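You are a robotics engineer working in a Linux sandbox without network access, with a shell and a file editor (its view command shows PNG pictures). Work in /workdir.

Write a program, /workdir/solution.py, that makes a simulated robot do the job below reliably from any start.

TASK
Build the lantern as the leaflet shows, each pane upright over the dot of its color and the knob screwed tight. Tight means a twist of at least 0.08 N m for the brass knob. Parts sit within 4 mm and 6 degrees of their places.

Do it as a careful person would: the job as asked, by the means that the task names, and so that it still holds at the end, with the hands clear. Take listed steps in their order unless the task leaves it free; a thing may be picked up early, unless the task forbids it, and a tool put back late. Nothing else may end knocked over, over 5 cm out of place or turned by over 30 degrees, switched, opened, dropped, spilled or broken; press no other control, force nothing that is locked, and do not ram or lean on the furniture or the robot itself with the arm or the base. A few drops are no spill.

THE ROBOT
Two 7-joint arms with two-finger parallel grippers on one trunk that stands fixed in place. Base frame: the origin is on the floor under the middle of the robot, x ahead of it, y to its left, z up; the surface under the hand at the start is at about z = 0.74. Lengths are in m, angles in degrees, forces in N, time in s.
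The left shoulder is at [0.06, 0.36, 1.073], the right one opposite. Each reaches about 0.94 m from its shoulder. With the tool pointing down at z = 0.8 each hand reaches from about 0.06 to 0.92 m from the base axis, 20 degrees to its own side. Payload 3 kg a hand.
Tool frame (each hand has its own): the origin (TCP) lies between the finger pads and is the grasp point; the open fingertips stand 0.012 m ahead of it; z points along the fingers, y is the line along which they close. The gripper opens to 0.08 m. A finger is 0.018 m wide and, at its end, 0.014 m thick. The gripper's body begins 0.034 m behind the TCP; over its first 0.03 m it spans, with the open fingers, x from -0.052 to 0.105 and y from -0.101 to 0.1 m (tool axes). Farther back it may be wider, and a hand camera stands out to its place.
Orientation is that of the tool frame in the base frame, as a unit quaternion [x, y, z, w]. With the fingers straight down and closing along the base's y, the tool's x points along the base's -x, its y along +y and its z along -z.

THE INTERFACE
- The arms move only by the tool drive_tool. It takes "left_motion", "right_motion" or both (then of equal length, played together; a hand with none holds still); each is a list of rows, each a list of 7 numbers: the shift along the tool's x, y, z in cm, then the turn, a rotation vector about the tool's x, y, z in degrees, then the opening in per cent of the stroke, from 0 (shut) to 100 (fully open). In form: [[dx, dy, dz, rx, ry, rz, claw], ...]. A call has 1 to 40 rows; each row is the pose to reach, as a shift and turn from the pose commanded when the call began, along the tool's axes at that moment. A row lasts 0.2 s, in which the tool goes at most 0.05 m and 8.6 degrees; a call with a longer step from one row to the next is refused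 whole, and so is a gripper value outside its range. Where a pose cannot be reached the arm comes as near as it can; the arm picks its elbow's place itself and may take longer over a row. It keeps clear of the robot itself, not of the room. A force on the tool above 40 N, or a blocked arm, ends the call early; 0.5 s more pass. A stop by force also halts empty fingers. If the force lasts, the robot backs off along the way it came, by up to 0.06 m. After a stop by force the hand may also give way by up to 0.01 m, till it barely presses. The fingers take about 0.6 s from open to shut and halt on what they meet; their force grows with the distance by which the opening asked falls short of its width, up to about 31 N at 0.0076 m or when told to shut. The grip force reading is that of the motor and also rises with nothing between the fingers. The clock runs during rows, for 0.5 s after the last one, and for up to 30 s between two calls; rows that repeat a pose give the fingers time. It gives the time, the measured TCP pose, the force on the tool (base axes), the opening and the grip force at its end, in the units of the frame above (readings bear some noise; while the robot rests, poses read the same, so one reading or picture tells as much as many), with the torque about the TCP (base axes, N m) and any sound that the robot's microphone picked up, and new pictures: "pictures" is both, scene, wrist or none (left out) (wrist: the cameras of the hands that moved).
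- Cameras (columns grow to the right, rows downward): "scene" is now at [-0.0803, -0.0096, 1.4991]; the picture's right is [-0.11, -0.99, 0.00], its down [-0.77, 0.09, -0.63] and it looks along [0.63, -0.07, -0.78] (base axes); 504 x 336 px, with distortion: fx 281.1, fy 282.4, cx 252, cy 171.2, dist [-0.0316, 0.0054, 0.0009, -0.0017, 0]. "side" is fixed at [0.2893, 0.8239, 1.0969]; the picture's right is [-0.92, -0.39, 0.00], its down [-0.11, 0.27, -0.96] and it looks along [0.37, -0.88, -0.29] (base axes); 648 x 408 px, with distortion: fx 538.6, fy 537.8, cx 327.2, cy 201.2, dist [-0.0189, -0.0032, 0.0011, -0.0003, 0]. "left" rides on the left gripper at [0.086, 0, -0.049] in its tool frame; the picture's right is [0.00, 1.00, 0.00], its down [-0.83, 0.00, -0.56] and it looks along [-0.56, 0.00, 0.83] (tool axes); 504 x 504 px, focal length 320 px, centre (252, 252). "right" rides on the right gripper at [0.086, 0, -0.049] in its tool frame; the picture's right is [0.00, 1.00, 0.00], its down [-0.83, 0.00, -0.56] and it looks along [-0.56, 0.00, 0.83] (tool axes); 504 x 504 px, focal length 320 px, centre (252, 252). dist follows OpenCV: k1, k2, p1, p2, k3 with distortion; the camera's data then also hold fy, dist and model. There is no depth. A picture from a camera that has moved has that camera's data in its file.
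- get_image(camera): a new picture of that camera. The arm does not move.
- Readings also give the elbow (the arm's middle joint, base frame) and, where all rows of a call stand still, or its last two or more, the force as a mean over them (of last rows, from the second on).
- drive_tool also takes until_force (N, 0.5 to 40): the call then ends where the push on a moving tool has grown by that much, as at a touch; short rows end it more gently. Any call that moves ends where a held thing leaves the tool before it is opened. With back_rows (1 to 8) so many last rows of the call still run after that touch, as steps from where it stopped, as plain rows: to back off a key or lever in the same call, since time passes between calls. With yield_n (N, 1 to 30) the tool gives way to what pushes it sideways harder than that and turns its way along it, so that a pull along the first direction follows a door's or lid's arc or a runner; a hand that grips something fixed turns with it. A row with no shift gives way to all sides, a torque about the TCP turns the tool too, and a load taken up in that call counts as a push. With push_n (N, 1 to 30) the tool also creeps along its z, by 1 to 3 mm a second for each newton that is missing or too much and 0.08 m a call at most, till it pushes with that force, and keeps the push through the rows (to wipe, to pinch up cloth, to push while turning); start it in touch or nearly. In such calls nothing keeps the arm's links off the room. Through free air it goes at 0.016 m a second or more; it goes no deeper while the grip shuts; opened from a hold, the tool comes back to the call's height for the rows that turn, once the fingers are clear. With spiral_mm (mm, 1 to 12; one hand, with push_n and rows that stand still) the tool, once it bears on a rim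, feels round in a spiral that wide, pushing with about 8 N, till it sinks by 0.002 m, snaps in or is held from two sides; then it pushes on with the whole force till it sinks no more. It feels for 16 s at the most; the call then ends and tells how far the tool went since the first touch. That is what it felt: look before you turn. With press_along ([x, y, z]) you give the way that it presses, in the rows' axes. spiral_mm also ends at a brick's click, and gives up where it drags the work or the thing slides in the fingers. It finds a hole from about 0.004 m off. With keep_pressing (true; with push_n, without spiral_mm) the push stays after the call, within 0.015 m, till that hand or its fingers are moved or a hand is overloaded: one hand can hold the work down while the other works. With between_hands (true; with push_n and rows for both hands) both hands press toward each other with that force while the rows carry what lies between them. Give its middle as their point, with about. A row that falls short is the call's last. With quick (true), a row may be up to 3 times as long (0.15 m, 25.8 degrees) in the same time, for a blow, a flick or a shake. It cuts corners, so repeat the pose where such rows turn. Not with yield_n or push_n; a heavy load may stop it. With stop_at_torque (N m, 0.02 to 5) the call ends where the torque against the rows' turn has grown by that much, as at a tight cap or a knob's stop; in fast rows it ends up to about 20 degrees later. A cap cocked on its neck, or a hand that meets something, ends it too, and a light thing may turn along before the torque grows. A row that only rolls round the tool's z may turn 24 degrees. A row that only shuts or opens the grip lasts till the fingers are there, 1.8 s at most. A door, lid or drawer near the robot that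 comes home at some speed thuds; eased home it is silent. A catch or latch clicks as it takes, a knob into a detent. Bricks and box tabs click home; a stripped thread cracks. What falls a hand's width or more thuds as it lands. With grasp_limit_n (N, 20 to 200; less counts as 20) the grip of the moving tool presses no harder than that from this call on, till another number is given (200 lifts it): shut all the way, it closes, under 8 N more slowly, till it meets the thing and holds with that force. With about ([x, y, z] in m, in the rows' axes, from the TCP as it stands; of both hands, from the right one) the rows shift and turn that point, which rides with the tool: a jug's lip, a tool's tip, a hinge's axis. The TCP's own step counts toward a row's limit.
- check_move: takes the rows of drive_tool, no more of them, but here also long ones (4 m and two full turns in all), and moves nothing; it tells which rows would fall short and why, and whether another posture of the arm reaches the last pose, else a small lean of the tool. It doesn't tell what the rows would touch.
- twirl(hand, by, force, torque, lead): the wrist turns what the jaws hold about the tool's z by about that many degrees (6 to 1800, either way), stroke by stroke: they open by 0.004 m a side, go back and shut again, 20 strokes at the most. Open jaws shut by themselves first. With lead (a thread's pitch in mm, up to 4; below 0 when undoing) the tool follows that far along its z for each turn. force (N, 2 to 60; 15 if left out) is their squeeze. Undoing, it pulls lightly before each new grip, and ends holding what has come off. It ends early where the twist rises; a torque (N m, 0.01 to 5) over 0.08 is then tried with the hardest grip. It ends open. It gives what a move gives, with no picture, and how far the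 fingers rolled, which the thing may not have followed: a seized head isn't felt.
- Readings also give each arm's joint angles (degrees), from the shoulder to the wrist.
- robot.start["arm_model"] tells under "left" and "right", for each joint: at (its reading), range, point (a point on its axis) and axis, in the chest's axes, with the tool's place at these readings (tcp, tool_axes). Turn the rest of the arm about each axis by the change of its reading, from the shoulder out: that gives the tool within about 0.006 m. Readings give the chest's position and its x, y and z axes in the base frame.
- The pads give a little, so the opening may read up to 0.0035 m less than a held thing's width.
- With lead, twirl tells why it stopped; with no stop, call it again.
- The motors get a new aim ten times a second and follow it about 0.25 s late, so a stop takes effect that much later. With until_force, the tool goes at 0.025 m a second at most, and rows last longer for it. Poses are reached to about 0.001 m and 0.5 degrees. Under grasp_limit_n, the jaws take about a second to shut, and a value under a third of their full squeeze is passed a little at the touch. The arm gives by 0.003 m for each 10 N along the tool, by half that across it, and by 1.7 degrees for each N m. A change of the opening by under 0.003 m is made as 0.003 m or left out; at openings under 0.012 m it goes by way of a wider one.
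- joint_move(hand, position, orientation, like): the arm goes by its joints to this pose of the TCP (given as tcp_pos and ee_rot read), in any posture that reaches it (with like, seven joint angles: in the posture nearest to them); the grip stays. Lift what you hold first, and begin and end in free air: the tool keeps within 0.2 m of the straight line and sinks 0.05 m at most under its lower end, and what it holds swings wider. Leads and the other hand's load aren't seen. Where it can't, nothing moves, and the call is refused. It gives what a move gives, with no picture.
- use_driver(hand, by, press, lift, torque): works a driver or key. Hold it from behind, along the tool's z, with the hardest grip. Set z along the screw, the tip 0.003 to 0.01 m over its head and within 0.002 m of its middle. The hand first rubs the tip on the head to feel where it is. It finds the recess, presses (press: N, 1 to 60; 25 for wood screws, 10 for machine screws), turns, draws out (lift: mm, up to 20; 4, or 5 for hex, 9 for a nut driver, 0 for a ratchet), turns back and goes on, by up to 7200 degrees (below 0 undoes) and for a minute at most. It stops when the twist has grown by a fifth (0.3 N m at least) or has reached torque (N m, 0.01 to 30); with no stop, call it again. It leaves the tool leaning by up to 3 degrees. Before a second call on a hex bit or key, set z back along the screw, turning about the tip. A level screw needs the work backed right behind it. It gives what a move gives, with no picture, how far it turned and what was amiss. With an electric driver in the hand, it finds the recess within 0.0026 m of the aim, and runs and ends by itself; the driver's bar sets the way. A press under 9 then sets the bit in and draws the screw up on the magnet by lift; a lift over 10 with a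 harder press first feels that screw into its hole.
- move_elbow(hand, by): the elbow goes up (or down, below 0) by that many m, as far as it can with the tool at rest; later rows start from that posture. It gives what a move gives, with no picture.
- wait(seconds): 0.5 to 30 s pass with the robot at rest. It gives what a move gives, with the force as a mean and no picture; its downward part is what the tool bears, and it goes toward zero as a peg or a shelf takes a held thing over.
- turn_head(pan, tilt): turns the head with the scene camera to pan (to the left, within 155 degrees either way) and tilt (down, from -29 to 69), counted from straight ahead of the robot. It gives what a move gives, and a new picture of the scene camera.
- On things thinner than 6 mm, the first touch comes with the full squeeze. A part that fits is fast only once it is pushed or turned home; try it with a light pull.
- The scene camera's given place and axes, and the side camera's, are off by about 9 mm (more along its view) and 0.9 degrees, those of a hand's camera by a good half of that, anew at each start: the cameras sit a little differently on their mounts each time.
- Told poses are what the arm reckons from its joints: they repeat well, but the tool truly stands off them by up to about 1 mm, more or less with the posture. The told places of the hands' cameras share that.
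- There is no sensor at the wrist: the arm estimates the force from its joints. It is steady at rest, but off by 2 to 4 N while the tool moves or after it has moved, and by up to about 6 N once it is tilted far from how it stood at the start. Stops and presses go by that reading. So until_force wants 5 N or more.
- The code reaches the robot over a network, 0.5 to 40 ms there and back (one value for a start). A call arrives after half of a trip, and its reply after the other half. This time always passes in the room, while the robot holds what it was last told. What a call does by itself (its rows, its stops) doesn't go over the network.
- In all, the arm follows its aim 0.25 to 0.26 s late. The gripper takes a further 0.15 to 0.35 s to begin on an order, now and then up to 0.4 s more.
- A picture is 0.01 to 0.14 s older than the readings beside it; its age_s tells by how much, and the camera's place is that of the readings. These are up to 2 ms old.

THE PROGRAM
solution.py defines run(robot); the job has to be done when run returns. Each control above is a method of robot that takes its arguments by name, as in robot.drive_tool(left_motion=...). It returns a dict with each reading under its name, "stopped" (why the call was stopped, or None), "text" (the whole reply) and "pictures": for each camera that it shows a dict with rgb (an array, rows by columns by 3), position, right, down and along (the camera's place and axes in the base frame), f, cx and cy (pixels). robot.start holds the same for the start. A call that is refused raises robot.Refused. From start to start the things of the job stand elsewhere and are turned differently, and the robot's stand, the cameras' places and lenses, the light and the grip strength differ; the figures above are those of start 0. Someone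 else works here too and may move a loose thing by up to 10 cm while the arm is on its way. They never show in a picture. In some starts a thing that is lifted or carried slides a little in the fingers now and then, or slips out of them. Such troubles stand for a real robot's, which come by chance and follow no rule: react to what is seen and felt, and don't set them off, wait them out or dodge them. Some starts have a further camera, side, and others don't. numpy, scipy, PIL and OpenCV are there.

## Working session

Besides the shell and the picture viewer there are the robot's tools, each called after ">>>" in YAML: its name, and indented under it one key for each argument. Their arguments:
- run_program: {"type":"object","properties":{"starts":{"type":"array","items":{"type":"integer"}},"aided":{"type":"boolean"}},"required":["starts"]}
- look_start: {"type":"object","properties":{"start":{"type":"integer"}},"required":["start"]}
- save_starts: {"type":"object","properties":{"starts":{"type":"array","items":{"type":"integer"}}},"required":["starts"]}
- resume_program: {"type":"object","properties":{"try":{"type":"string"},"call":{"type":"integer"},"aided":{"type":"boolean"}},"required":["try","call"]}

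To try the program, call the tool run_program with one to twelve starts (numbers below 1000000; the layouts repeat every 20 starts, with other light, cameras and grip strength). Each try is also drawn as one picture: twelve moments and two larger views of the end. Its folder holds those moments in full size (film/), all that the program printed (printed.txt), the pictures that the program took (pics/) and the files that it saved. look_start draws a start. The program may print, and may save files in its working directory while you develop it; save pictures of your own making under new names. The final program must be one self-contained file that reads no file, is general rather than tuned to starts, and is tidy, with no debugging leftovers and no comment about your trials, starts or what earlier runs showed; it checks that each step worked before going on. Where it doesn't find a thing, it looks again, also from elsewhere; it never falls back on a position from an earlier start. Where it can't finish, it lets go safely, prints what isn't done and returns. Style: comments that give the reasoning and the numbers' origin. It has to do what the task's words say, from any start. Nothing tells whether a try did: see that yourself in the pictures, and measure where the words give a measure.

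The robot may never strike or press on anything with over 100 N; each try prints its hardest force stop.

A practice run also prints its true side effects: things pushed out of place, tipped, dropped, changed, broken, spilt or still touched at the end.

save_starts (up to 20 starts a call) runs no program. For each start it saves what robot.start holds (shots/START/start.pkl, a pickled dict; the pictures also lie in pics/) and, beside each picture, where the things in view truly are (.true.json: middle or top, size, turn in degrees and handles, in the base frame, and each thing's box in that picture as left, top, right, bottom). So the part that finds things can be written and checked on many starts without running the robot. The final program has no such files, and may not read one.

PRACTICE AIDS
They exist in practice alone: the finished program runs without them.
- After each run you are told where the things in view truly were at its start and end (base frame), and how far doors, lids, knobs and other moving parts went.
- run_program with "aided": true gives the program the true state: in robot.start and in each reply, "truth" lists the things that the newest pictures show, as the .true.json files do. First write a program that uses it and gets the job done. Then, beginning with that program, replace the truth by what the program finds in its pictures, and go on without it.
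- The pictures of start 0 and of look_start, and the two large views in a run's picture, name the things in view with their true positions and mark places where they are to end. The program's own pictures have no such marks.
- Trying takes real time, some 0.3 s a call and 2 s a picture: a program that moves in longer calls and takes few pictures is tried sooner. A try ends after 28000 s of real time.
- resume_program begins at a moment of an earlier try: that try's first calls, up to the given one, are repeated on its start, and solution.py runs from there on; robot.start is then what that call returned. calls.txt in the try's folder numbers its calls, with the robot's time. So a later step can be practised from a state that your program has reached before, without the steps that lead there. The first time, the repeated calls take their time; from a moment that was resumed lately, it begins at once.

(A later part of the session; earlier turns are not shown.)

```bash
cd /workdir; cat dev/s4_job.py
```

```text
# ----------------------------------------------------------------------------------------------
# The parts and the table they lie on
# ----------------------------------------------------------------------------------------------

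# Heights of the parts' undersides over the table in the finished lantern (mm). The knob is set
# on its stud at the first height, and screwed down to the second.
CUP_Z, LIGHT_Z, POST_Z, FRAME_Z, ROOF_Z, KNOB_Z, TIGHT_KNOB_Z = 18.0, 22.0, 6.5, 123.0, 133.0, 191.2, 186.0
QUARTERS, HALVES, ALL_ROUND = range(0, 360, 90), (0, 180), range(0, 360, 15)
FOUND = 0.25        # the least quality at which a thing counts as seen
MOST_LEAN = 57.0    # beyond this angle the gripper's body would meet the table before its fingers do
BENCH = np.mgrid[0.06:0.17:0.008, -0.6:0.6:0.008, TABLE:TABLE:1j].reshape(3, -1).T   # the top of the robot's own stand


class Trouble(Exception):
    """A step that cannot be finished."""


class Part(Thing):
    """A thing to set in; all sizes in mm. The fingers close on `width`, at a height of `grip` and
    `aside` of its middle. It may be turned by any of `turns`, and it can first touch `entry` over
    its seat. A hand that leans by one of `pitches` reaches farther.
    If it has fallen over, it can also be gripped from any side at one of its `cores` (x, z), and be
    set down with one of the directions in `rests` pointing up."""

    def __init__(self, name, shape, colours, width, grip, turns, entry, cores, aside=0.0, pitches=(0,), rests=(UP,), pose=None):
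        super().__init__(name, shape, colours, pose)
        self.width, self.opening, self.entry = width * MM, (width + 16) * MM, entry * MM
        self.turns, self.rests, self.is_round = turns, rests, turns is ALL_ROUND
        self.cores = [np.array([x, side, z]) * MM for x, z in cores for side in {aside, -aside}]
        self.grips = [upright(yaw=yaw) @ hand_pose(0, side * MM, grip * MM, pitch=pitch)
                      for pitch in pitches for yaw in turns for side in {aside, -aside}]
        self.fallen = False     # it has left the fingers unguided, so it may lie in any attitude
        self.seat = None        # its pose in the base's axes, once it is in

    def odd_grips(self):
        """All ways to grip it as it lies, each raised till the fingertips clear the table."""
        grips, points = [], self.shape.points
        for core, yaw, pitch in itertools.product(self.cores, self.turns, range(-180, 180, 15)):
            pose = self.pose @ upright(yaw=yaw) @ hand_pose(*core, pitch=pitch)
            if lean_of(pose) < MOST_LEAN:
                lift = max(0.0, TABLE + 1.5 * MM - underside(pose))
                grip = inverse(self.pose) @ raised(pose, lift)
                if lift < 8 * MM and clearance(grip, self.opening, points) > 2 * MM:
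                    grips.append(grip)
        return grips

    def attitude(self, grip):
        """The pose on z = 0, as near to one of its rests as a hand with this grip can bring it while
        it leans by 50 degrees at most; and by how many degrees that falls short."""
        back = -grip[:3, 2]
        up = max(self.rests, key=lambda rest: rest @ back)
        short = max(0.0, np.arccos(np.clip(up @ back, -1, 1)) - 50 * DEG)
        up = Rotation.from_rotvec(unit(np.cross(up, back)) * short).apply(up)
        pose = nudge(0, 0, 0, *Rotation.align_vectors([UP], [up])[0].as_rotvec())
        return raised(pose, -apply(pose, self.shape.corners)[:, 2].min()), short / DEG


def best_order(scores):
    """For each row the column that it gets, when no column is used twice."""
    return max(itertools.permutations(range(len(scores))), key=lambda order: sum(row[k] for row, k in zip(scores, order)))


class Workplace:
    """Knows where all things are, and moves the hands about over them to keep that up to date."""

    def __init__(self, robot):
        self.robot = robot
        self.arms = self.left, self.right = Arm(robot, "left"), Arm(robot, "right")
        self.base = Thing("base", base_shape(), ["dark wood"])
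        self.leaflet = Thing("leaflet", leaflet_shape(), ["paper"])
        self.cup = Part("cup", cup_shape(), ["brass"], 46, 21, ALL_ROUND, BASE_TOP - CUP_Z, [(0, 3), (0, 17)])
        self.light = Part("tea light", light_shape(), ["white"], 38, 32, ALL_ROUND, CUP_Z + 20 - LIGHT_Z, [(0, 10), (0, 18)])
        self.frame = Part("top frame", frame_shape(), ["dark wood"], 31, 16, QUARTERS, POST_Z + POST_TOP - FRAME_Z, [(0, 16)], aside=48.5)
        self.roof = Part("roof", roof_shape(), ["copper"], 30, 51, QUARTERS, 8, [(0, 51), (12, 47)])
        self.knob = Part("knob", knob_shape(), ["brass"], 26, 22, ALL_ROUND, 5, [(0, 20)])
        # Posts and panes stand in blocks, 5 mm over the table. A post is the same at both ends.
        self.posts = [Part("post", post_shape(), ["light wood"], 18, 113, QUARTERS, BASE_TOP - POST_Z, [(0, z) for z in (12, 37, 62, 88, 113)],
                           pitches=(0, 12, 24, -12), rests=(UP, -UP), pose=upright(x * MM, 0, TABLE + 5 * MM)) for x in (-75, -25, 25, 75)]
        self.panes = [Part("pane", pane_shape(), PANE_COLOURS, 3, 92, HALVES, POST_Z + POST_TOP - BASE_TOP,
                           list(itertools.product((-31, 0, 31), (10, 49, 88))), pitches=(0, -12), pose=upright(0, y * MM, TABLE + 5 * MM)) for y in (-60, -20, 20, 60)]
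        # A group is what moves as one body when it is pushed about; its first thing is on the table.
        self.lantern = [self.base]
        self.post_group = [Thing("post block", block_shape(100, 30, 20), ["light wood"]), *self.posts]
        self.pane_group = [Thing("pane block", block_shape(55, 80, 18), ["light wood"]), *self.panes]
        self.groups = [self.lantern, self.post_group, self.pane_group,
                       [self.frame], [self.roof], [self.cup], [self.light], [self.knob]]
        self.scene = []         # the things whose places are known
        self.table = None       # its near edge, looked for only when it is needed
        self.dots = {}          # for each colour, the side of the base that bears its dot
        self.active = None      # the arm that is out over the table

    def others(self, part):
        return [thing for thing in self.scene if thing is not part]

    def group_of(self, thing):
        """The thing's group; a part that belongs to none is a group by itself."""
        return next((group for group in self.groups if thing in group), [thing])

    # ---- Getting about

    def park(self, arm):
        self.travel(arm, arm.home)
        self.active = None

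    def make_way(self, arm):
        if self.active not in (arm, None):
            self.park(self.active)

    def arm_for(self, y):
        """The arm to look with: the one that is at work, unless the place is well on the other side."""
        if self.active and (self.active.held or y * self.active.side > -0.12):
            return self.active
        return self.left if y > 0 else self.right

    def travel(self, arm, target, again=False):
        """Up, across and down: 25 mm over all that stands on the table, and clear of the leaflet."""
        self.make_way(arm)
        self.active = arm
        standing = [thing.top for thing in self.others(arm.held) if thing is not self.leaflet]
        load = apply(arm.hold, arm.held.shape.corners) if arm.held else np.zeros((1, 3))
        hang = max(pose[2, 3] - min(underside(pose), apply(pose, load)[:, 2].min())
                   for pose in arm.path(arm.pose, target, np.linspace(0, 1, 7)))
        floor = max(standing + [TABLE + (5 + POST_TOP) * MM]) + hang + 25 * MM
        board = points_of([self.leaflet])
        for z in np.arange(floor, 1.1, 0.01) if floor < 1.1 else [floor]:
            start, end = (at_height(pose, max(pose[2, 3], z)) for pose in (arm.pose, target))
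            if self.leaflet not in self.scene or all(clearance(pose, 0.08, board) > 15 * MM
                                                     for pose in arm.path(start, end, np.linspace(0, 1, 20))):
                break
        for pose in (start, end, target):
            if np.abs(between(arm.pose, pose)).max() > 1 * MM and arm.move(pose):
                raise Trouble(f"the {arm.name} arm was stopped on its way")
            if pose is end and not again and not arm.is_at(end, 20):
                if not arm.unwind():
                    raise Trouble(f"the {arm.name} arm is caught in a joint's limit")
                return self.travel(arm, target, again=True)

    def look_with(self, arm, pose):
        """A picture with the tool there, or as near to there as is safe."""
        pose = arm.within_reach(pose)
        while self.scene and pose[2, 3] < 1.1 and clearance(pose, 0.08, points_of(self.others(arm.held))) < 20 * MM:
            pose = arm.within_reach(raised(pose, 15 * MM))
        self.travel(arm, pose)
        return arm.look()

    def look_from(self, arm, x, y, z):
        """A picture with the camera there, looking steeply down."""
        return self.look_with(arm, hand_pose(x, y, z, pitch=-15) @ nudge(*-CAMERA[:3, 3]))

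    def look_at(self, arm, point, distance, yaw, pitch=-15):
        return self.look_with(arm, hand_pose(*point, yaw, pitch) @ nudge(*-apply(CAMERA, [0, 0, distance])))

    def look_around(self, x, y):
        """Pictures of that part of the table, from more and more sides, as long as more are wanted."""
        for dx, dy in ((-0.2, 0), (-0.1, 0.16), (-0.1, -0.16), (0.03, 0), (-0.28, -0.25), (0, -0.3), (0, 0.3), (-0.28, 0.25)):
            yield self.look_from(self.arm_for(y + dy), np.clip(x + dx, 0.26, 0.66), np.clip(y + dy, -0.6, 0.6), 1.14)

    # ---- Finding things

    def search_for(self, group, views, height=0.0):
        """Try to find the group standing on the table in these views. It is taken to have turned as
        little as its symmetry allows."""
        half = 90 if group in (self.post_group, self.pane_group) else 45
        yaws = [0] if group[0] in (self.cup, self.light, self.knob) else range(-half, half, 10)
        if locate(group, views, self.scene, yaws, height) < FOUND:
            return False
        self.scene += [thing for thing in group if thing not in self.scene]
        return True

    def find(self, group, x, y):
        """Look for the group round that place. Gives the views in which it was found, if any."""
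        views = []
        for view in self.look_around(x, y):
            views = views[-3:] + [view]
            if self.search_for(group, views):
                return views
        return []

    def find_again(self, group):
        """Somebody has moved the group, or something has knocked it over."""
        first = group[0]
        if isinstance(first, Part):
            if first.fallen or not self.find(group, *first.at[:2]):
                self.find_fallen(first)
        elif not self.find(group, *first.at[:2]):
            raise Trouble(f"the {first.name} was not found again")

    def calibrate_camera(self, arm):
        """Find the base, which stands about the table's middle, and calibrate the arm's camera on
        it. Gives the wide view and the close ones."""
        for x, y in ((0.46, 0.06), (0.36, -0.1), (0.36, 0.2), (0.56, 0.0)):
            view = self.look_from(arm, x, y * arm.side, 1.2)
            if not self.search_for(self.lantern, [view], 10 * MM):
                continue
            if self.leaflet not in self.scene:
                locate_leaflet(self.leaflet, [view], self.scene, self.base.at[0])
                self.scene.append(self.leaflet)
            top = self.base.at + BASE_TOP * MM * UP
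            close = [self.look_at(arm, top + [0, aside, 0], 0.26, yaw * arm.side, pitch)
                     for aside, yaw, pitch in ((0.07, 0, -15), (-0.07, 0, -15), (0, 50, 0), (0, -80, 0))]
            if calibrate(self.base, close, []) < 3 * MM:
                return view, close
        raise Trouble(f"the {arm.name} camera does not find the base")

    def survey(self):
        """Look the table over, find all things, and read the colours of dots and panes."""
        views = []
        for arm in self.arms:
            arm.move(at_height(arm.pose, 1.12))
            views.append(self.look_from(arm, 0.38, 0.31 * arm.side, 1.2))
            self.park(arm)
        for arm in reversed(self.arms):
            view, close = self.calibrate_camera(arm)
            views.append(view)
        locate_leaflet(self.leaflet, views, self.scene, self.base.at[0])
        for group in self.groups[1:]:
            if not self.search_for(group, views):
                views += self.find(group, 0.6, 0.25) or self.find(group, 0.6, -0.25)
            if group[0] not in self.scene:
                raise Trouble(f"the {group[0].name} was not found")
        dots = np.c_[SIDES * DOT, np.full(4, BASE_TOP)] * MM
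        scores = [sum(view.likeness([colour], view.project(apply(self.base.pose, dots))) for view in close) for colour in PANE_COLOURS]
        self.dots = dict(zip(PANE_COLOURS, best_order(scores)))
        scores = [[colour_share([pane], views, self.scene, [colour]) for colour in PANE_COLOURS] for pane in self.panes]
        for pane, k in zip(self.panes, best_order(scores)):
            pane.colours, pane.name = [PANE_COLOURS[k]], PANE_COLOURS[k] + " pane"

    def track(self, group, views):
        """Bring a group's pose up to date from close views. Says whether it is still there. Where it
        is, over half of its edges show, though glare may leave little of its colour."""
        first, turns = group[0], group[0] not in (self.cup, self.light, self.knob)
        best, pose = 0.0, first.pose
        start = upright(*first.at[:2], TABLE, yaw_of(first.pose))
        for far in (1, 4):
            move_together(group, start @ inverse(first.pose))
            slide = 6 * MM * far, 1.5 * MM * far ** 0.5
            search(group, views, self.scene, grid(x=slide, y=slide, rz=(2 * DEG * turns * far, DEG * far ** 0.5)), 1.5, first.level)
            quality = fit(group, views, self.scene, [3 * MM, 3 * MM, 1 * MM, 0, 0, 3 * DEG * turns], about=first.level)
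            quality *= 0.4 + 0.6 * colour_share(group, views, self.scene)
            if quality > (0.2 if far == 1 else max(0.35, best + 0.15)):
                best, pose = quality, first.pose
            if best > 0.5:
                break
        move_together(group, pose @ inverse(first.pose))
        return best > 0

    def turn_post(self, post, views):
        """Turn the post's model till its grooves lie where the views show them. Says whether they did not."""
        stood, scores = post.pose, []
        for yaw in QUARTERS:
            post.pose = stood @ upright(yaw=yaw)
            scores.append(agreement(post, views, self.scene))
        post.pose = stood @ upright(yaw=QUARTERS[np.argmax(scores)])
        return np.argmax(scores) > 0

    def table_edge(self):
        """The x of the table's near edge."""
        if self.table is None:
            arm, table = self.arm_for(0), Thing("table", table_shape())
            views = [self.look_from(arm, 0.25, y * arm.side, 1.14) for y in (0.15, 0)]
< truncated lines 263-539 >
...h(arm, arc[0], arc[-1]) and self.approach(arm, roof, inverse(roof.pose) @ arc[0], 0.03):
            if not arm.feel(arc[0], 4 * MM):
                arm.set_fingers(0)
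                arm.drive(arc, until_force=15)
            self.release(arm, 0.06)
            self.find_fallen(roof)

    def drag(self, part, seats):
        """One stroke of sliding a part that cannot be gripped where it lies: a pane toward the table's
        edge, anything else toward open table. The pads hold on it far better than the table does."""
        others, edge, middle = self.others(part), self.table_edge(), part.middle[:3, 3]
        routes = Routes(part, others, edge)
        if part in self.panes:
            turn = np.arctan2(part.pose[1, 2], -part.pose[0, 2]) / DEG
            goals = sorted((upright(edge + 20 * MM, y, TABLE, turn) for y in np.arange(-0.44, 0.45, 0.04)), key=lambda goal: routes.cost[routes.cell(goal)])
            goal = next((goal for goal in goals if self.hook_plan(part, upright(*goal[:2, 3] + [0.049, 0], TABLE + 1.5 * MM), seats)), None)
            if goal is None:
                raise Trouble(f"the {part.name} lies flat, and there is no place at the table's edge to take it up")
        else:
            goal = upright(*self.open_spot(part, self.arm_for(middle[1])), TABLE)
        # Only fingers that stand wide apart can turn it; shut ones need less room.
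        wide = 46 * MM * (part in self.panes and part.top < TABLE + 7 * MM)
        spots = [apply(part.middle, part.shape.middle[2] * np.array([0.6 * x * (part in self.panes), 0, 0.7 * z]))
                 for x, z in itertools.product((-1, 0, 1), repeat=2)]
        points, offers = points_of(others), []
        for spot, opening, steps in [(middle, wide, 6)] + [(spot, 0.0, 3) for spot in spots if spot[0] > edge + 0.01]:
            change = routes.toward(goal, steps) @ inverse(part.level)
            for arm, yaw in itertools.product(self.arms, ALL_ROUND):
                start = hand_pose(*spot + 12 * MM * UP, yaw)
                room = min(self.room(arm, pose, opening, points, 0.95) for pose in (start, change @ start))
                offers.append((min(room, 6 * MM) + 0.1 * room + 2 * MM * steps - 0.1 * np.linalg.norm(spot - middle), arm, start, opening, change))
        room, arm, start, opening, change = best_of(offers)
        if room == -np.inf:
            raise Trouble(f"no hand can get at the {part.name}")
        grip = inverse(part.pose) @ start
        if not self.approach(arm, part, grip, opening):
            return
        # Pressing 2 mm deep gives some 5 N, and pads that slid off would still not rub on the table.
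        if arm.feel(raised(part.pose @ grip, -6 * MM), 1 * MM):
            stroke = arm.path(arm.pose, change @ arm.pose, np.linspace(-0.1, 1, 30).clip(0))
            arm.drive([raised(pose, -2 * MM) for pose in stroke], until_force=18)
            part.pose = change @ part.pose
        arm.move(raised(arm.pose, 0.05))
        self.review(part)

    # ---- Setting a part in

    def check_hold(self, arm, view):
        """Measure how the part lies between the fingers; it can only slide in their plane."""
        part = arm.held
        turns = not part.is_round
        spread = [1.5 * MM, 1 * MM, 1 * MM, 0.5 * DEG, 1.5 * DEG, DEG * turns]
        search([part], [view], self.scene, grid(y=(2 * MM, 0.25 * MM), rx=(DEG, 0.5 * DEG), rz=(2 * DEG * turns, 0.5 * DEG)), 1.0, arm.pose)
        quality, kept = fit([part], [view], self.scene, spread, (4, 3, 2, 1.5), arm.pose), part.pose
        search([part], [view], self.scene, grid(x=(8 * MM, MM), z=(10 * MM, MM), ry=(12 * DEG, DEG)), 1.3, arm.pose, caution=0.15)
        slid = fit([part], [view], self.scene, spread, about=arm.pose)
        if slid < max(0.45, quality + 0.04):
            part.pose = kept
        arm.hold = inverse(arm.pose) @ part.pose
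        return max(quality, slid)

    def goal_of(self, part, seat, view=None):
        """Where the part belongs. What rests on another part goes by that part's own place."""
        guide = {self.light: self.cup, self.roof: self.frame, self.knob: self.roof}.get(part)
        if view:
            # A camera's tilt that is 0.3 degrees off would shift the posts' tops by 0.6 mm.
            tall = len(self.lantern) > 4
            fit(self.lantern, [view], self.scene, [MM, MM, MM, 0.3 * DEG * tall, 0.3 * DEG * tall, DEG], (2, 1.5))
        if not guide:
            return self.base.pose @ seat
        if view:
            fit([guide], [view], self.scene, [0.4 * MM, 0.4 * MM, 0, 0, 0, 0.5 * DEG * (guide is not self.cup)], (2, 1.5))
        return guide.pose @ inverse(guide.seat) @ seat

    def line_up(self, arm, seat, aside):
        """Bring the held part to 3 mm over its way in, and give its goal. Part and lantern are measured
        in the same picture, so the errors of arm and camera cancel."""
        part = arm.held
        # How far it may be off, in its own axes: a pane has only 0.5 mm to either side.
        play = np.array([1.5, 0.2, 2.0, 1.5, 1.5, 0.35] if part in self.panes else [0.6, 0.6, 2.0, 0.6, 0.6, 1.0]) * np.repeat([MM, DEG], 3)
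        nearby = grid(x=(2 * MM, MM), y=(2 * MM, MM), rx=(NOTCH[3], NOTCH[3]), ry=(NOTCH[3], NOTCH[3]))
        self.travel(arm, raised(self.goal_of(part, seat), part.entry + 0.035) @ inverse(arm.hold))
        for gap in [15 * MM] + [3 * MM] * 6:
            view = arm.look()
            self.check_hold(arm, view)
            if not self.track(self.lantern, [view]):
                self.find_again(self.lantern)
                return None
            goal = self.goal_of(part, seat, view)
            over = nudge(*arm.pose[:3, :2] @ aside) @ goal @ nudge(z=part.entry + gap)

            def miss(tool):
                return np.linalg.norm(between(over, tool @ arm.hold) / play)

            best = min(arm.notched(over @ inverse(arm.hold), nearby), key=miss)
            if miss(arm.pose) < max(1.2, miss(best) + 0.4):
                break
            arm.move(best)
        return goal

    def lower(self, arm, goal):
        """Feel the part into its way, then down to its seat. Gives how far short of it it is."""
        part = arm.held

        def short():
            return part.at[2] - goal[2, 3]

        inside = part.entry - 5 * MM
        arm.aim_here()
        arm.feel(raised(arm.pose, inside - short()), 1 * MM, 7 if part in self.panes else 11)
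        if short() > inside + 2.5 * MM and part in (self.cup, self.light):
            # It bears on the rim of a round recess that is hardly wider than itself.
            arm.drive([arm.pose] * 3, push_n=8, spiral_mm=2)
        if short() < inside + 2.5 * MM:
            if short() > 4 * MM:
                arm.feel(raised(arm.pose, 3 * MM - short()), 4 * MM, 10)
            if short() < 5 * MM:
                arm.feel(raised(arm.pose, -8 * MM - short()), 1 * MM, 10)
        return short()

    def screw(self, arm):
        """Turn the knob till the twist has reached 0.12 N m, half as much again as is asked, and a
        further call moves it no more. The stud's pitch is 1 mm."""
        for _ in range(6):
            reply = arm.twirl(by=1800, torque=0.12, lead=1.0)
            if reply["stopped"] and "twist" not in reply["stopped"]:
                break
            if reply["stopped"] and reply["fingers rolled"] < 15:
                return
        raise Trouble("the knob does not get tight")

    def put(self, arm, seat):
        """Set the held part in. Says whether it is seen in its place afterwards."""
        part = arm.held
        # A picture tells least along its line of sight, the tool's x: that is where to try next.
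        step = 0.4 * MM if part in self.panes else 0.9 * MM
        for k, aside in enumerate(((0, 0), (0, 0), (0, 0), (1, 0), (-1, 0), (0, 1), (0, -1), (0, 0), (2, 0), (-2, 0), (1, 1), (-1, -1))):
            if part in self.panes and k in (2, 7):
                self.touch_down(arm)
                seat = self.regrip(arm, part, [seat])
                if seat is None:
                    return False
            goal = self.line_up(arm, seat, np.multiply(aside, [0.9 * MM, step]))
            if goal is not None:
                if self.lower(arm, goal) < 2.7 * MM:
                    break
                arm.move(raised(arm.pose, 0.02))
        else:
            self.setbacks.append((arm, self.base.pose @ seat @ inverse(arm.hold)))
            self.touch_down(arm)
            self.leave_lying(arm, part)
            return False
        if part is self.knob:
            self.screw(arm)
            seat = at_height(seat, TIGHT_KNOB_Z * MM)
        self.release(arm, part.opening)
        self.count_in(part, seat)
        view = arm.look()
        self.track(self.lantern, [view])
        seen = fit([part], [view], self.scene, [1 * MM, 1 * MM, 1 * MM, DEG, DEG, DEG], (4, 3, 2, 1.5)) > 0.3 and self.is_seated(part, seat)
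        part.pose = self.base.pose @ seat
        if not seen:
            self.lantern.remove(part)
            if part is self.knob:
                raise Trouble("the knob is tight, but is not seen to sit straight on the roof")
            self.review(part)
        return seen

    def is_seated(self, part, seat):
        """Within 2.5 mm and 4 degrees, well inside the task's 4 mm and 6 degrees."""
        miss = between(self.base.pose @ seat @ nudge(*part.shape.middle), part.middle)
        return np.linalg.norm(miss[:3]) < 2.5 * MM and np.linalg.norm(miss[3:5 if part.is_round else 6]) < 4 * DEG

    def count_in(self, part, seat):
        part.pose, part.seat, part.fallen = self.base.pose @ seat, seat, False
        self.lantern.append(part)

    # ---- The leaflet's steps

    def advance(self, part, seats):
        """One step toward having the part in one of these seats. Says whether it is there."""
        for seat in seats if part.fallen and part is not self.knob else []:
            if self.is_seated(part, seat):
                self.count_in(part, seat)
                return True
        room, arm, grip, seat = self.plan(part, part.grips, self.seat_chooser(part, seats))
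        if room > -np.inf:
            return self.can_reach(arm, part.pose @ grip) and self.take(arm, part, grip) and self.put(arm, seat)
        room, arm, grip, place = self.plan(part, part.odd_grips(), self.rest_chooser(part))
        if room == -np.inf:
            overturned = part is self.roof and tilt_of(part.pose) > 100
            seat = self.hook(part, seats) if part in self.panes else self.tip_back(part) if overturned else self.drag(part, seats)
        elif self.can_reach(arm, part.pose @ grip, place @ grip) and self.take(arm, part, grip):
            self.touch_down(arm)
            standing = part in self.panes and tilt_of(part.pose) < 15
            seat = self.regrip(arm, part, seats) if standing else self.leave_lying(arm, part)
        else:
            seat = None
        return seat is not None and self.put(self.active, seat)

    def install(self, choose):
        """Set in the part that `choose` gives, in one of the seats that it gives."""
        self.setbacks = []
        for _ in range(40):     # sliding a pane right across the table takes some 20 strokes
            part, seats = choose()
            guesses = [part.pose, *(self.base.pose @ seat for seat in seats[:4])]
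            try:
                if self.advance(part, seats):
                    return
            except Slipped:
                self.let_go()
                self.find_fallen(part, guesses)
        raise Trouble(f"the {part.name} could not be set in")

    def let_go(self):
        """Empty the hand: whatever it still holds is set down on the table."""
        arm = self.active
        if arm and arm.held:
            try:
                if arm.width > 1.5 * MM:
                    arm.least_width = 1.0 * MM
                    self.touch_down(arm)
                    self.release(arm, arm.held.opening)
            except Slipped:
                pass
            arm.held = None

    def next_post(self):
        """A fallen post comes first, since it may lie in the way. Else it is the turn of the socket
        that is hardest to serve, while there are still posts to choose from."""
        seats = [upright(z=POST_Z * MM, yaw=yaw) @ nudge(-SOCKET * MM, -SOCKET * MM) for yaw in QUARTERS]
        taken = [post.seat[:2, 3] for post in self.posts if post in self.lantern]
        free = [seat for seat in seats if all(np.linalg.norm(seat[:2, 3] - place) > 0.02 for place in taken)]
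        loose = [post for post in self.posts if post not in self.lantern]
        for post in loose:
            if post.fallen:
                return post, free
        offers = [best_of((self.plan(post, post.grips, self.seat_chooser(post, [seat]))[0], post, seat) for post in loose) for seat in free]
        _, post, seat = min(offers, key=lambda offer: offer[0])
        return post, [seat]

    def read_grooves(self):
        """A post's grooves must face its neighbours, so see how each is turned in its block."""
        block = self.post_group[0]
        for _ in range(3):
            arm = self.left if block.at[1] > 0 else self.right
            views = [self.look_at(arm, [*block.at[:2], TABLE + 0.11], 0.2, yaw, -10) for yaw in (-30, 30)]
            if self.track(self.post_group, views):
                break
            self.find_again(self.post_group)
        for post in self.posts:
            fit([post], views, self.scene, [0.5 * MM, 0.5 * MM, 0, DEG, DEG, 2 * DEG])
            self.turn_post(post, views)

    def build(self):
        def centred(z, turns):
            return [upright(z=z * MM, yaw=yaw) for yaw in turns]

        self.survey()
        self.install(lambda: (self.cup, centred(CUP_Z, ALL_ROUND)))
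        self.install(lambda: (self.light, centred(LIGHT_Z, ALL_ROUND)))
        self.read_grooves()
        for _ in self.posts:
            self.install(self.next_post)
        for pane in self.panes:
            side = upright(z=BASE_TOP * MM, yaw=90 * self.dots[pane.colours[0]]) @ upright(SOCKET * MM, yaw=90)
            self.install(lambda: (pane, [side @ upright(yaw=yaw) for yaw in HALVES]))
        self.install(lambda: (self.frame, centred(FRAME_Z, QUARTERS)))
        self.install(lambda: (self.roof, centred(ROOF_Z, QUARTERS)))
        self.install(lambda: (self.knob, centred(KNOB_Z, ALL_ROUND)))

    def leave(self):
        self.let_go()
        if self.active:
            self.park(self.active)


def run(robot):
    job = Job(robot)
    for step in (job.build, job.leave):
        try:
            step()
        except (Trouble, robot.Refused) as trouble:
            print(f"Stopped: {trouble}.")
    missing = [part.name for part in (job.cup, job.light, *job.posts, *job.panes, job.frame, job.roof, job.knob) if part not in job.lantern]
    print("Not set in: " + ", ".join(missing) + "." if missing else "The lantern is built, and its knob is tight.")
```

```bash
cd /workdir; sed -n 260,545p dev/s4_job.py
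```

```text
        if self.table is None:
            arm, table = self.arm_for(0), Thing("table", table_shape())
            views = [self.look_from(arm, 0.25, y * arm.side, 1.14) for y in (0.15, 0)]
            if locate_table(table, views, self.base.at[0] - 0.05) < FOUND:
                raise Trouble("the table's edge was not found")
            self.table = table
        return self.table.at[0]

    def examine(self, part, guesses=()):
        """Measure from three sides how a fallen part lies, and whether it has pushed its neighbours.
        Says whether it is near where it was believed to be."""
        middle = part.middle[:3, 3]
        arm = self.arm_for(middle[1])
        views = [self.look_at(arm, middle, 0.24, arm.middle_yaw(part.pose) + turn) for turn in (-110, 0, 110)]
        for group in self.groups:
            if group and part not in group and np.linalg.norm(points_of(group) - middle, axis=1).min() < 0.08:
                self.track(group, views)
        if locate_fallen(part, views, self.scene, self.table, middle, 0.05, [part.pose, *guesses]) < 0.35:
            return False
        if part in (*self.posts, self.frame) and tilt_of(part.pose) > 90:
            part.pose = part.middle @ nudge(ry=np.pi) @ nudge(*-part.shape.middle)
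        if part in self.posts:
            self.turn_post(part, views)
        if part.is_round:
            part.pose = part.pose @ nudge(rz=np.arctan2(part.pose[2, 1], part.pose[2, 0]))      # with its y axis level
        return True

    def find_fallen(self, part, guesses=()):
        """Look for a part that has fallen from where it was last known to be."""
        around, views = part.middle[:3, 3], []
        self.group_of(part).remove(part)
        part.fallen = True
        self.table_edge()
        for view in self.look_around(*around[:2]):
            views.append(view)
            if len(views) in (4, 8):
                quality = locate_fallen(part, views, self.scene, self.table, around, 0.06 * len(views), guesses)
                if quality > 0.1 and self.examine(part, guesses):
                    return
        raise Trouble(f"the {part.name} fell and was not found again")


# ----------------------------------------------------------------------------------------------
# The job
# ----------------------------------------------------------------------------------------------

class Job(Workplace):
    def __init__(self, robot):
        super().__init__(robot)
        self.setbacks = []      # (arm, tool pose) where something did not work

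    # ---- Planning

    def room(self, arm, pose, opening, points, carried):
        """How good it is to have the tool at this pose: mainly the room (m, up to 15 mm) that is left to
        these points and to the arm's limits. The arm must reach there at the height `carried` too, and
        keep 15 degrees off its last joint's end. The hand's model is some 2 mm too large."""
        reach, lean = min(arm.spare_reach(pose), arm.spare_reach(at_height(pose, carried))), lean_of(pose)
        roll = abs(arm.roll(pose)) + 0.5 * max(0.0, lean - 25)
        least = min(reach, (149 - roll) * MM, 15 * MM)
        if least < 0 or lean > MOST_LEAN:
            return -np.inf
        least = min(least, clearance(pose, opening, points))
        least -= 6 * MM * sum(by is arm and (np.abs(between(pose, where)) < [15 * MM] * 3 + [20 * DEG] * 3).all() for by, where in self.setbacks)
        # Where the room is the same, an upright hand near its shoulder with a straight wrist is best.
        return least - 0.25 * MM * lean + 0.02 * min(reach, 0.1) - 0.01 * MM * roll if least > -2 * MM else -np.inf

    def carrying_height(self, part):
        return max(thing.top for thing in self.others(part) if thing is not self.leaflet) + 25 * MM + part.grips[0][2, 3]

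    def seat_chooser(self, part, seats):
        """A function that gives, for an arm and a grip, the room at the best of these seats, and that seat."""
        points = points_of([thing for thing in self.others(part) if thing in self.posts or thing not in self.lantern])
        carried = self.carrying_height(part)

        def choose(arm, grip):
            return best_of((self.room(arm, self.base.pose @ seat @ grip, part.opening, points, carried), seat) for seat in seats)
        return choose

    def open_spot(self, part, arm):
        """The place near the part, and in easy reach, that has the most table round it."""
        spots = np.mgrid[self.table_edge() + 0.09:0.68:0.02, -0.44:0.45:0.02].reshape(2, -1).T
        free = KDTree(points_of(self.others(part))[:, :2]).query(spots)[0].clip(max=0.13)
        stretch = np.abs(np.linalg.norm(spots - arm.shoulder[:2], axis=1) - 0.47).clip(0.1)
        return spots[np.argmax(free - stretch - 0.1 * np.linalg.norm(spots - part.at[:2], axis=1))]

    def rest_chooser(self, part):
        """Likewise for setting the part down on the table; the nearer to its rest, the better."""
        points, carried = points_of(self.others(part)), self.carrying_height(part)
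        spots = {arm: self.open_spot(part, arm) for arm in self.arms}

        def choose(arm, grip):
            attitude, short = part.attitude(grip)
            places = [upright(*spots[arm], TABLE, yaw) @ attitude for yaw in range(0, 360, 30)]
            return best_of((self.room(arm, place @ grip, part.opening, points, carried) - 0.6 * MM * short, place)
                           for place in places if underside(place @ grip) > TABLE + 1 * MM)
        return choose

    def plan(self, part, grips, choose):
        """The arm, the grip and the chosen goal that leave the most room both where the part is taken
        and where it is put. Gives that room first."""
        points, carried = points_of(self.others(part)), self.carrying_height(part)
        offers = [(self.room(arm, part.pose @ grip, part.opening, points, carried), arm, grip)
                  for arm, grip in itertools.product(self.arms, grips) if underside(part.pose @ grip) > TABLE + 1 * MM]
        best = (-np.inf, None, None, None)
        for taking, arm, grip in sorted(offers, key=lambda offer: -offer[0]):
            if taking <= best[0]:
                break
            putting, goal = choose(arm, grip)
            best = best_of([best, (min(taking, putting), arm, grip, goal)])
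        return best

    def can_reach(self, arm, *poses):
        """The joints' limits are well understood for an upright hand; for a leaning one, ask the robot."""
        if max(map(lean_of, poses)) < 19:
            return True
        self.make_way(arm)
        if arm.can_pass(*[step for pose in poses for step in (at_height(pose, 0.95), pose, at_height(pose, 0.95))]):
            return True
        self.setbacks += [(arm, pose) for pose in poses] * 3
        return False

    # ---- Taking a part

    def still_there(self, part, view):
        group = self.group_of(part)
        if part.fallen:
            return fit([part], [view], self.scene, ASKEW / 4, about=part.middle) > 0.3
        if not self.track(group, [view]):
            return False
        if len(group) > 1:
            fit([part], [view], self.scene, [0.5 * MM, 0.5 * MM, 0, DEG, DEG, 2 * DEG])
        return True

    def approach(self, arm, part, grip, opening):
        """Come along the tool's axis to 6 mm short of the part, looking twice on the way. Says whether
        all is as it was planned for."""
        arm.set_fingers(opening)
        clear = (12 + 6) * MM - apply(inverse(grip), part.shape.corners)[:, 2].min()
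        self.travel(arm, part.pose @ grip @ nudge(z=-max(0.09, clear + 0.04)))
        for back in (clear + 0.02, clear):
            view = arm.look()
            if not self.still_there(part, view):
                self.find_again(self.group_of(part))
                return False
            if part in self.posts and tilt_of(part.pose) < 45 and self.turn_post(part, [view]):
                return False
            arm.move(part.pose @ grip @ nudge(z=-back))
        if not arm.is_at(part.pose @ grip @ nudge(z=-clear)):
            self.setbacks.append((arm, part.pose @ grip))
            return False
        return True

    def grasp(self, arm, part):
        """Shut the fingers. Says whether they have the part."""
        arm.set_fingers(0)
        if abs(arm.width - part.width) > 2 * MM:
            return False
        # The pads give by up to 1.3 mm on these parts.
        arm.held, arm.hold, arm.least_width = part, inverse(arm.pose) @ part.pose, part.width - 2.2 * MM
        self.group_of(part).remove(part)
        return True

    def release(self, arm, opening):
        arm.held = None
        arm.set_fingers(opening)
        arm.move(arm.pose @ nudge(z=-0.06))

    def take(self, arm, part, grip):
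        """Says whether the part is now in the hand."""
        if not self.approach(arm, part, grip, part.opening):
            return False
        if not arm.feel(part.pose @ grip, 4 * MM) and self.grasp(arm, part):
            return True
        self.setbacks.append((arm, part.pose @ grip))
        self.release(arm, part.opening)
        if part.fallen:
            self.review(part)
        return False

    def review(self, part):
        """Look how a part lies that was touched, or let go of unguided."""
        self.table_edge()
        part.fallen = True
        if not self.examine(part):
            self.find_fallen(part)

    # ---- Putting a fallen part right

    def touch_down(self, arm):
        """Lower the held part onto the open table, as near to upright as the grip allows."""
        part = arm.held
        choose = self.rest_chooser(part)
        for _ in range(4):
            room, place = choose(arm, inverse(arm.hold))
            if room > -np.inf and self.can_reach(arm, place @ inverse(arm.hold)):
                break
        else:
            place = upright(*self.open_spot(part, arm), TABLE - part.corners[:, 2].min()) @ nudge(*-part.at * [1, 1, 0]) @ part.pose
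        self.travel(arm, raised(place, 0.03) @ inverse(arm.hold))
        self.check_hold(arm, arm.look())
        arm.move(raised(place, 8 * MM) @ inverse(arm.hold))
        arm.feel(raised(arm.pose, -0.03), 1 * MM)

    def leave_lying(self, arm, part):
        self.release(arm, part.opening)
        self.review(part)

    def regrip(self, arm, pane, seats):
        """Let a pane that touches the table stand between loosened fingers, and grip it anew. The table
        gives it a known height and tilt, which the hand's camera, seeing it edge on, cannot measure.
        Gives the seat to go to, or None."""
        arm.held, choose = None, self.seat_chooser(pane, seats)
        pane.pose = upright(*pane.at[:2], TABLE, yaw_of(pane.pose))
        _, seat, grip = best_of((*choose(arm, grip), grip) for grip in pane.grips if (pane.pose @ grip)[:3, 1] @ arm.pose[:3, 1] > 0)
        arm.set_fingers(12 * MM)
        arm.move(pane.pose @ grip)
        if not self.grasp(arm, pane):
            return self.leave_lying(arm, pane)
        search([pane], [arm.look()], self.scene, grid(x=(15 * MM, 0.5 * MM)), 1.3)
        arm.hold = inverse(arm.pose) @ pane.pose
        return seat

    def hook_plan(self, pane, foot, seats):
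        """How to hook a pane that lies flat with its top over the table's edge. `foot` is a level pose
        at its lower edge, with x pointing away from its top. Gives the arm, the opening, the tool's
        pose and its yaw, or None."""
        points, choose = np.vstack([points_of(self.others(pane)), BENCH]), self.seat_chooser(pane, seats)
        arms = sorted(self.arms, key=lambda arm: arm is not self.active)
        for lean, arm, yaw in itertools.product(np.array([32, 26, 20]) * DEG, arms, (90, -90)):
            # The edge comes to lie 6 mm behind the TCP: deeper, it would wedge behind the pad. There
            # are 2 mm between it and the lower pad, and between the pane's face and the upper fingertip.
            opening = (12 + 6) * MM / np.tan(lean) + 3 * MM / np.sin(lean) + 4 * MM
            pose = foot @ nudge(-PANE_TOP * MM) @ nudge(ry=-lean) @ hand_pose(opening / 2 - 2 * MM, 0, -6 * MM, yaw)
            standing = foot @ hand_pose(z=0.092, yaw=yaw)
            if (all(self.room(arm, tool, opening, points, 1.0) > -np.inf for tool in (pose, standing))
                    and any(choose(arm, grip)[0] > -np.inf for grip in pane.grips) and self.can_reach(arm, pose)):
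                return arm, opening, pose, yaw
        return None

    def hook(self, pane, seats):
        """A flat pane is wider than the gripper opens. But where it overhangs the table, leaning fingers
        can pinch its edge, and it swings into line with them as they rise. It is then stood on the
        table for a proper grip. Gives the seat to go to, or None."""
        foot = upright(*pane.at[:2], TABLE + 1.5 * MM, np.arctan2(-pane.pose[1, 2], -pane.pose[0, 2]) / DEG)
        overhang = self.table_edge() - apply(foot, [-PANE_TOP * MM, 0, 0])[0]
        ready = pane.top < TABLE + 7 * MM and abs(yaw_of(foot)) < 12 and 22 * MM < overhang < 38 * MM
        plan = ready and self.hook_plan(pane, foot, seats)
        if not plan:
            return self.drag(pane, seats)
        arm, opening, pose, yaw = plan
        arm.set_fingers(opening)
        self.travel(arm, pose @ nudge(z=-0.035))
        if self.still_there(pane, arm.look()) and not arm.feel(pose):
            arm.set_fingers(0)
            arm.move(foot @ nudge(ry=-lean_of(pose) * DEG) @ hand_pose(z=0.092, yaw=yaw))
            if abs(arm.width - pane.width) < 2 * MM:
                pane.pose = foot @ upright(z=-1.5 * MM, yaw=yaw)
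                arm.move(pane.pose @ hand_pose(z=0.092 + 0.018))
                arm.feel(raised(arm.pose, -0.03), 1 * MM)
                return self.regrip(arm, pane, seats)
        self.setbacks.append((arm, pose))
        self.release(arm, opening)
        return self.review(pane)

    def tip_back(self, roof):
        """An overturned roof lies on one eave and on its chimney. Pinched at the opposite eave and swung
        up, it passes its balance at about 100 degrees and settles on its spigot."""
        low, *_, high = sorted(apply(roof.pose, np.c_[SIDES * 50, np.full(4, 9)] * MM), key=lambda eave: eave[2])
        hinge = upright(*low, np.arctan2(*(high - low)[1::-1]) / DEG)
        angles = np.linspace(np.arcsin(unit(high - low)[2]), 108 * DEG, 20)
        points, offers = points_of(self.others(roof)), []
        for arm, yaw in itertools.product(self.arms, (90, -90)):
            # The eave is 0.1 m from the hinge; the fingers halve its wedge of 36 degrees.
            arc = [hinge @ nudge(ry=-angle) @ nudge(0.1, ry=72 * DEG) @ hand_pose(yaw=yaw) for angle in angles]
            offers.append((min(self.room(arm, pose, 0.03, points, 0.95) for pose in arc[::19]), arm, arc))
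        room, arm, arc = best_of(offers)
        if room == -np.inf or apply(hinge, [-0.06, 0, 0])[0] < self.table_edge() + 0.03:
            raise Trouble("the roof lies upside down, and there is no room to turn it over")
        if self.can_reach(arm, arc[0], arc[-1]) and self.approach(arm, roof, inverse(roof.pose) @ arc[0], 0.03):
            if not arm.feel(arc[0], 4 * MM):
                arm.set_fingers(0)
                arm.drive(arc, until_force=15)
            self.release(arm, 0.06)
            self.find_fallen(roof)
```

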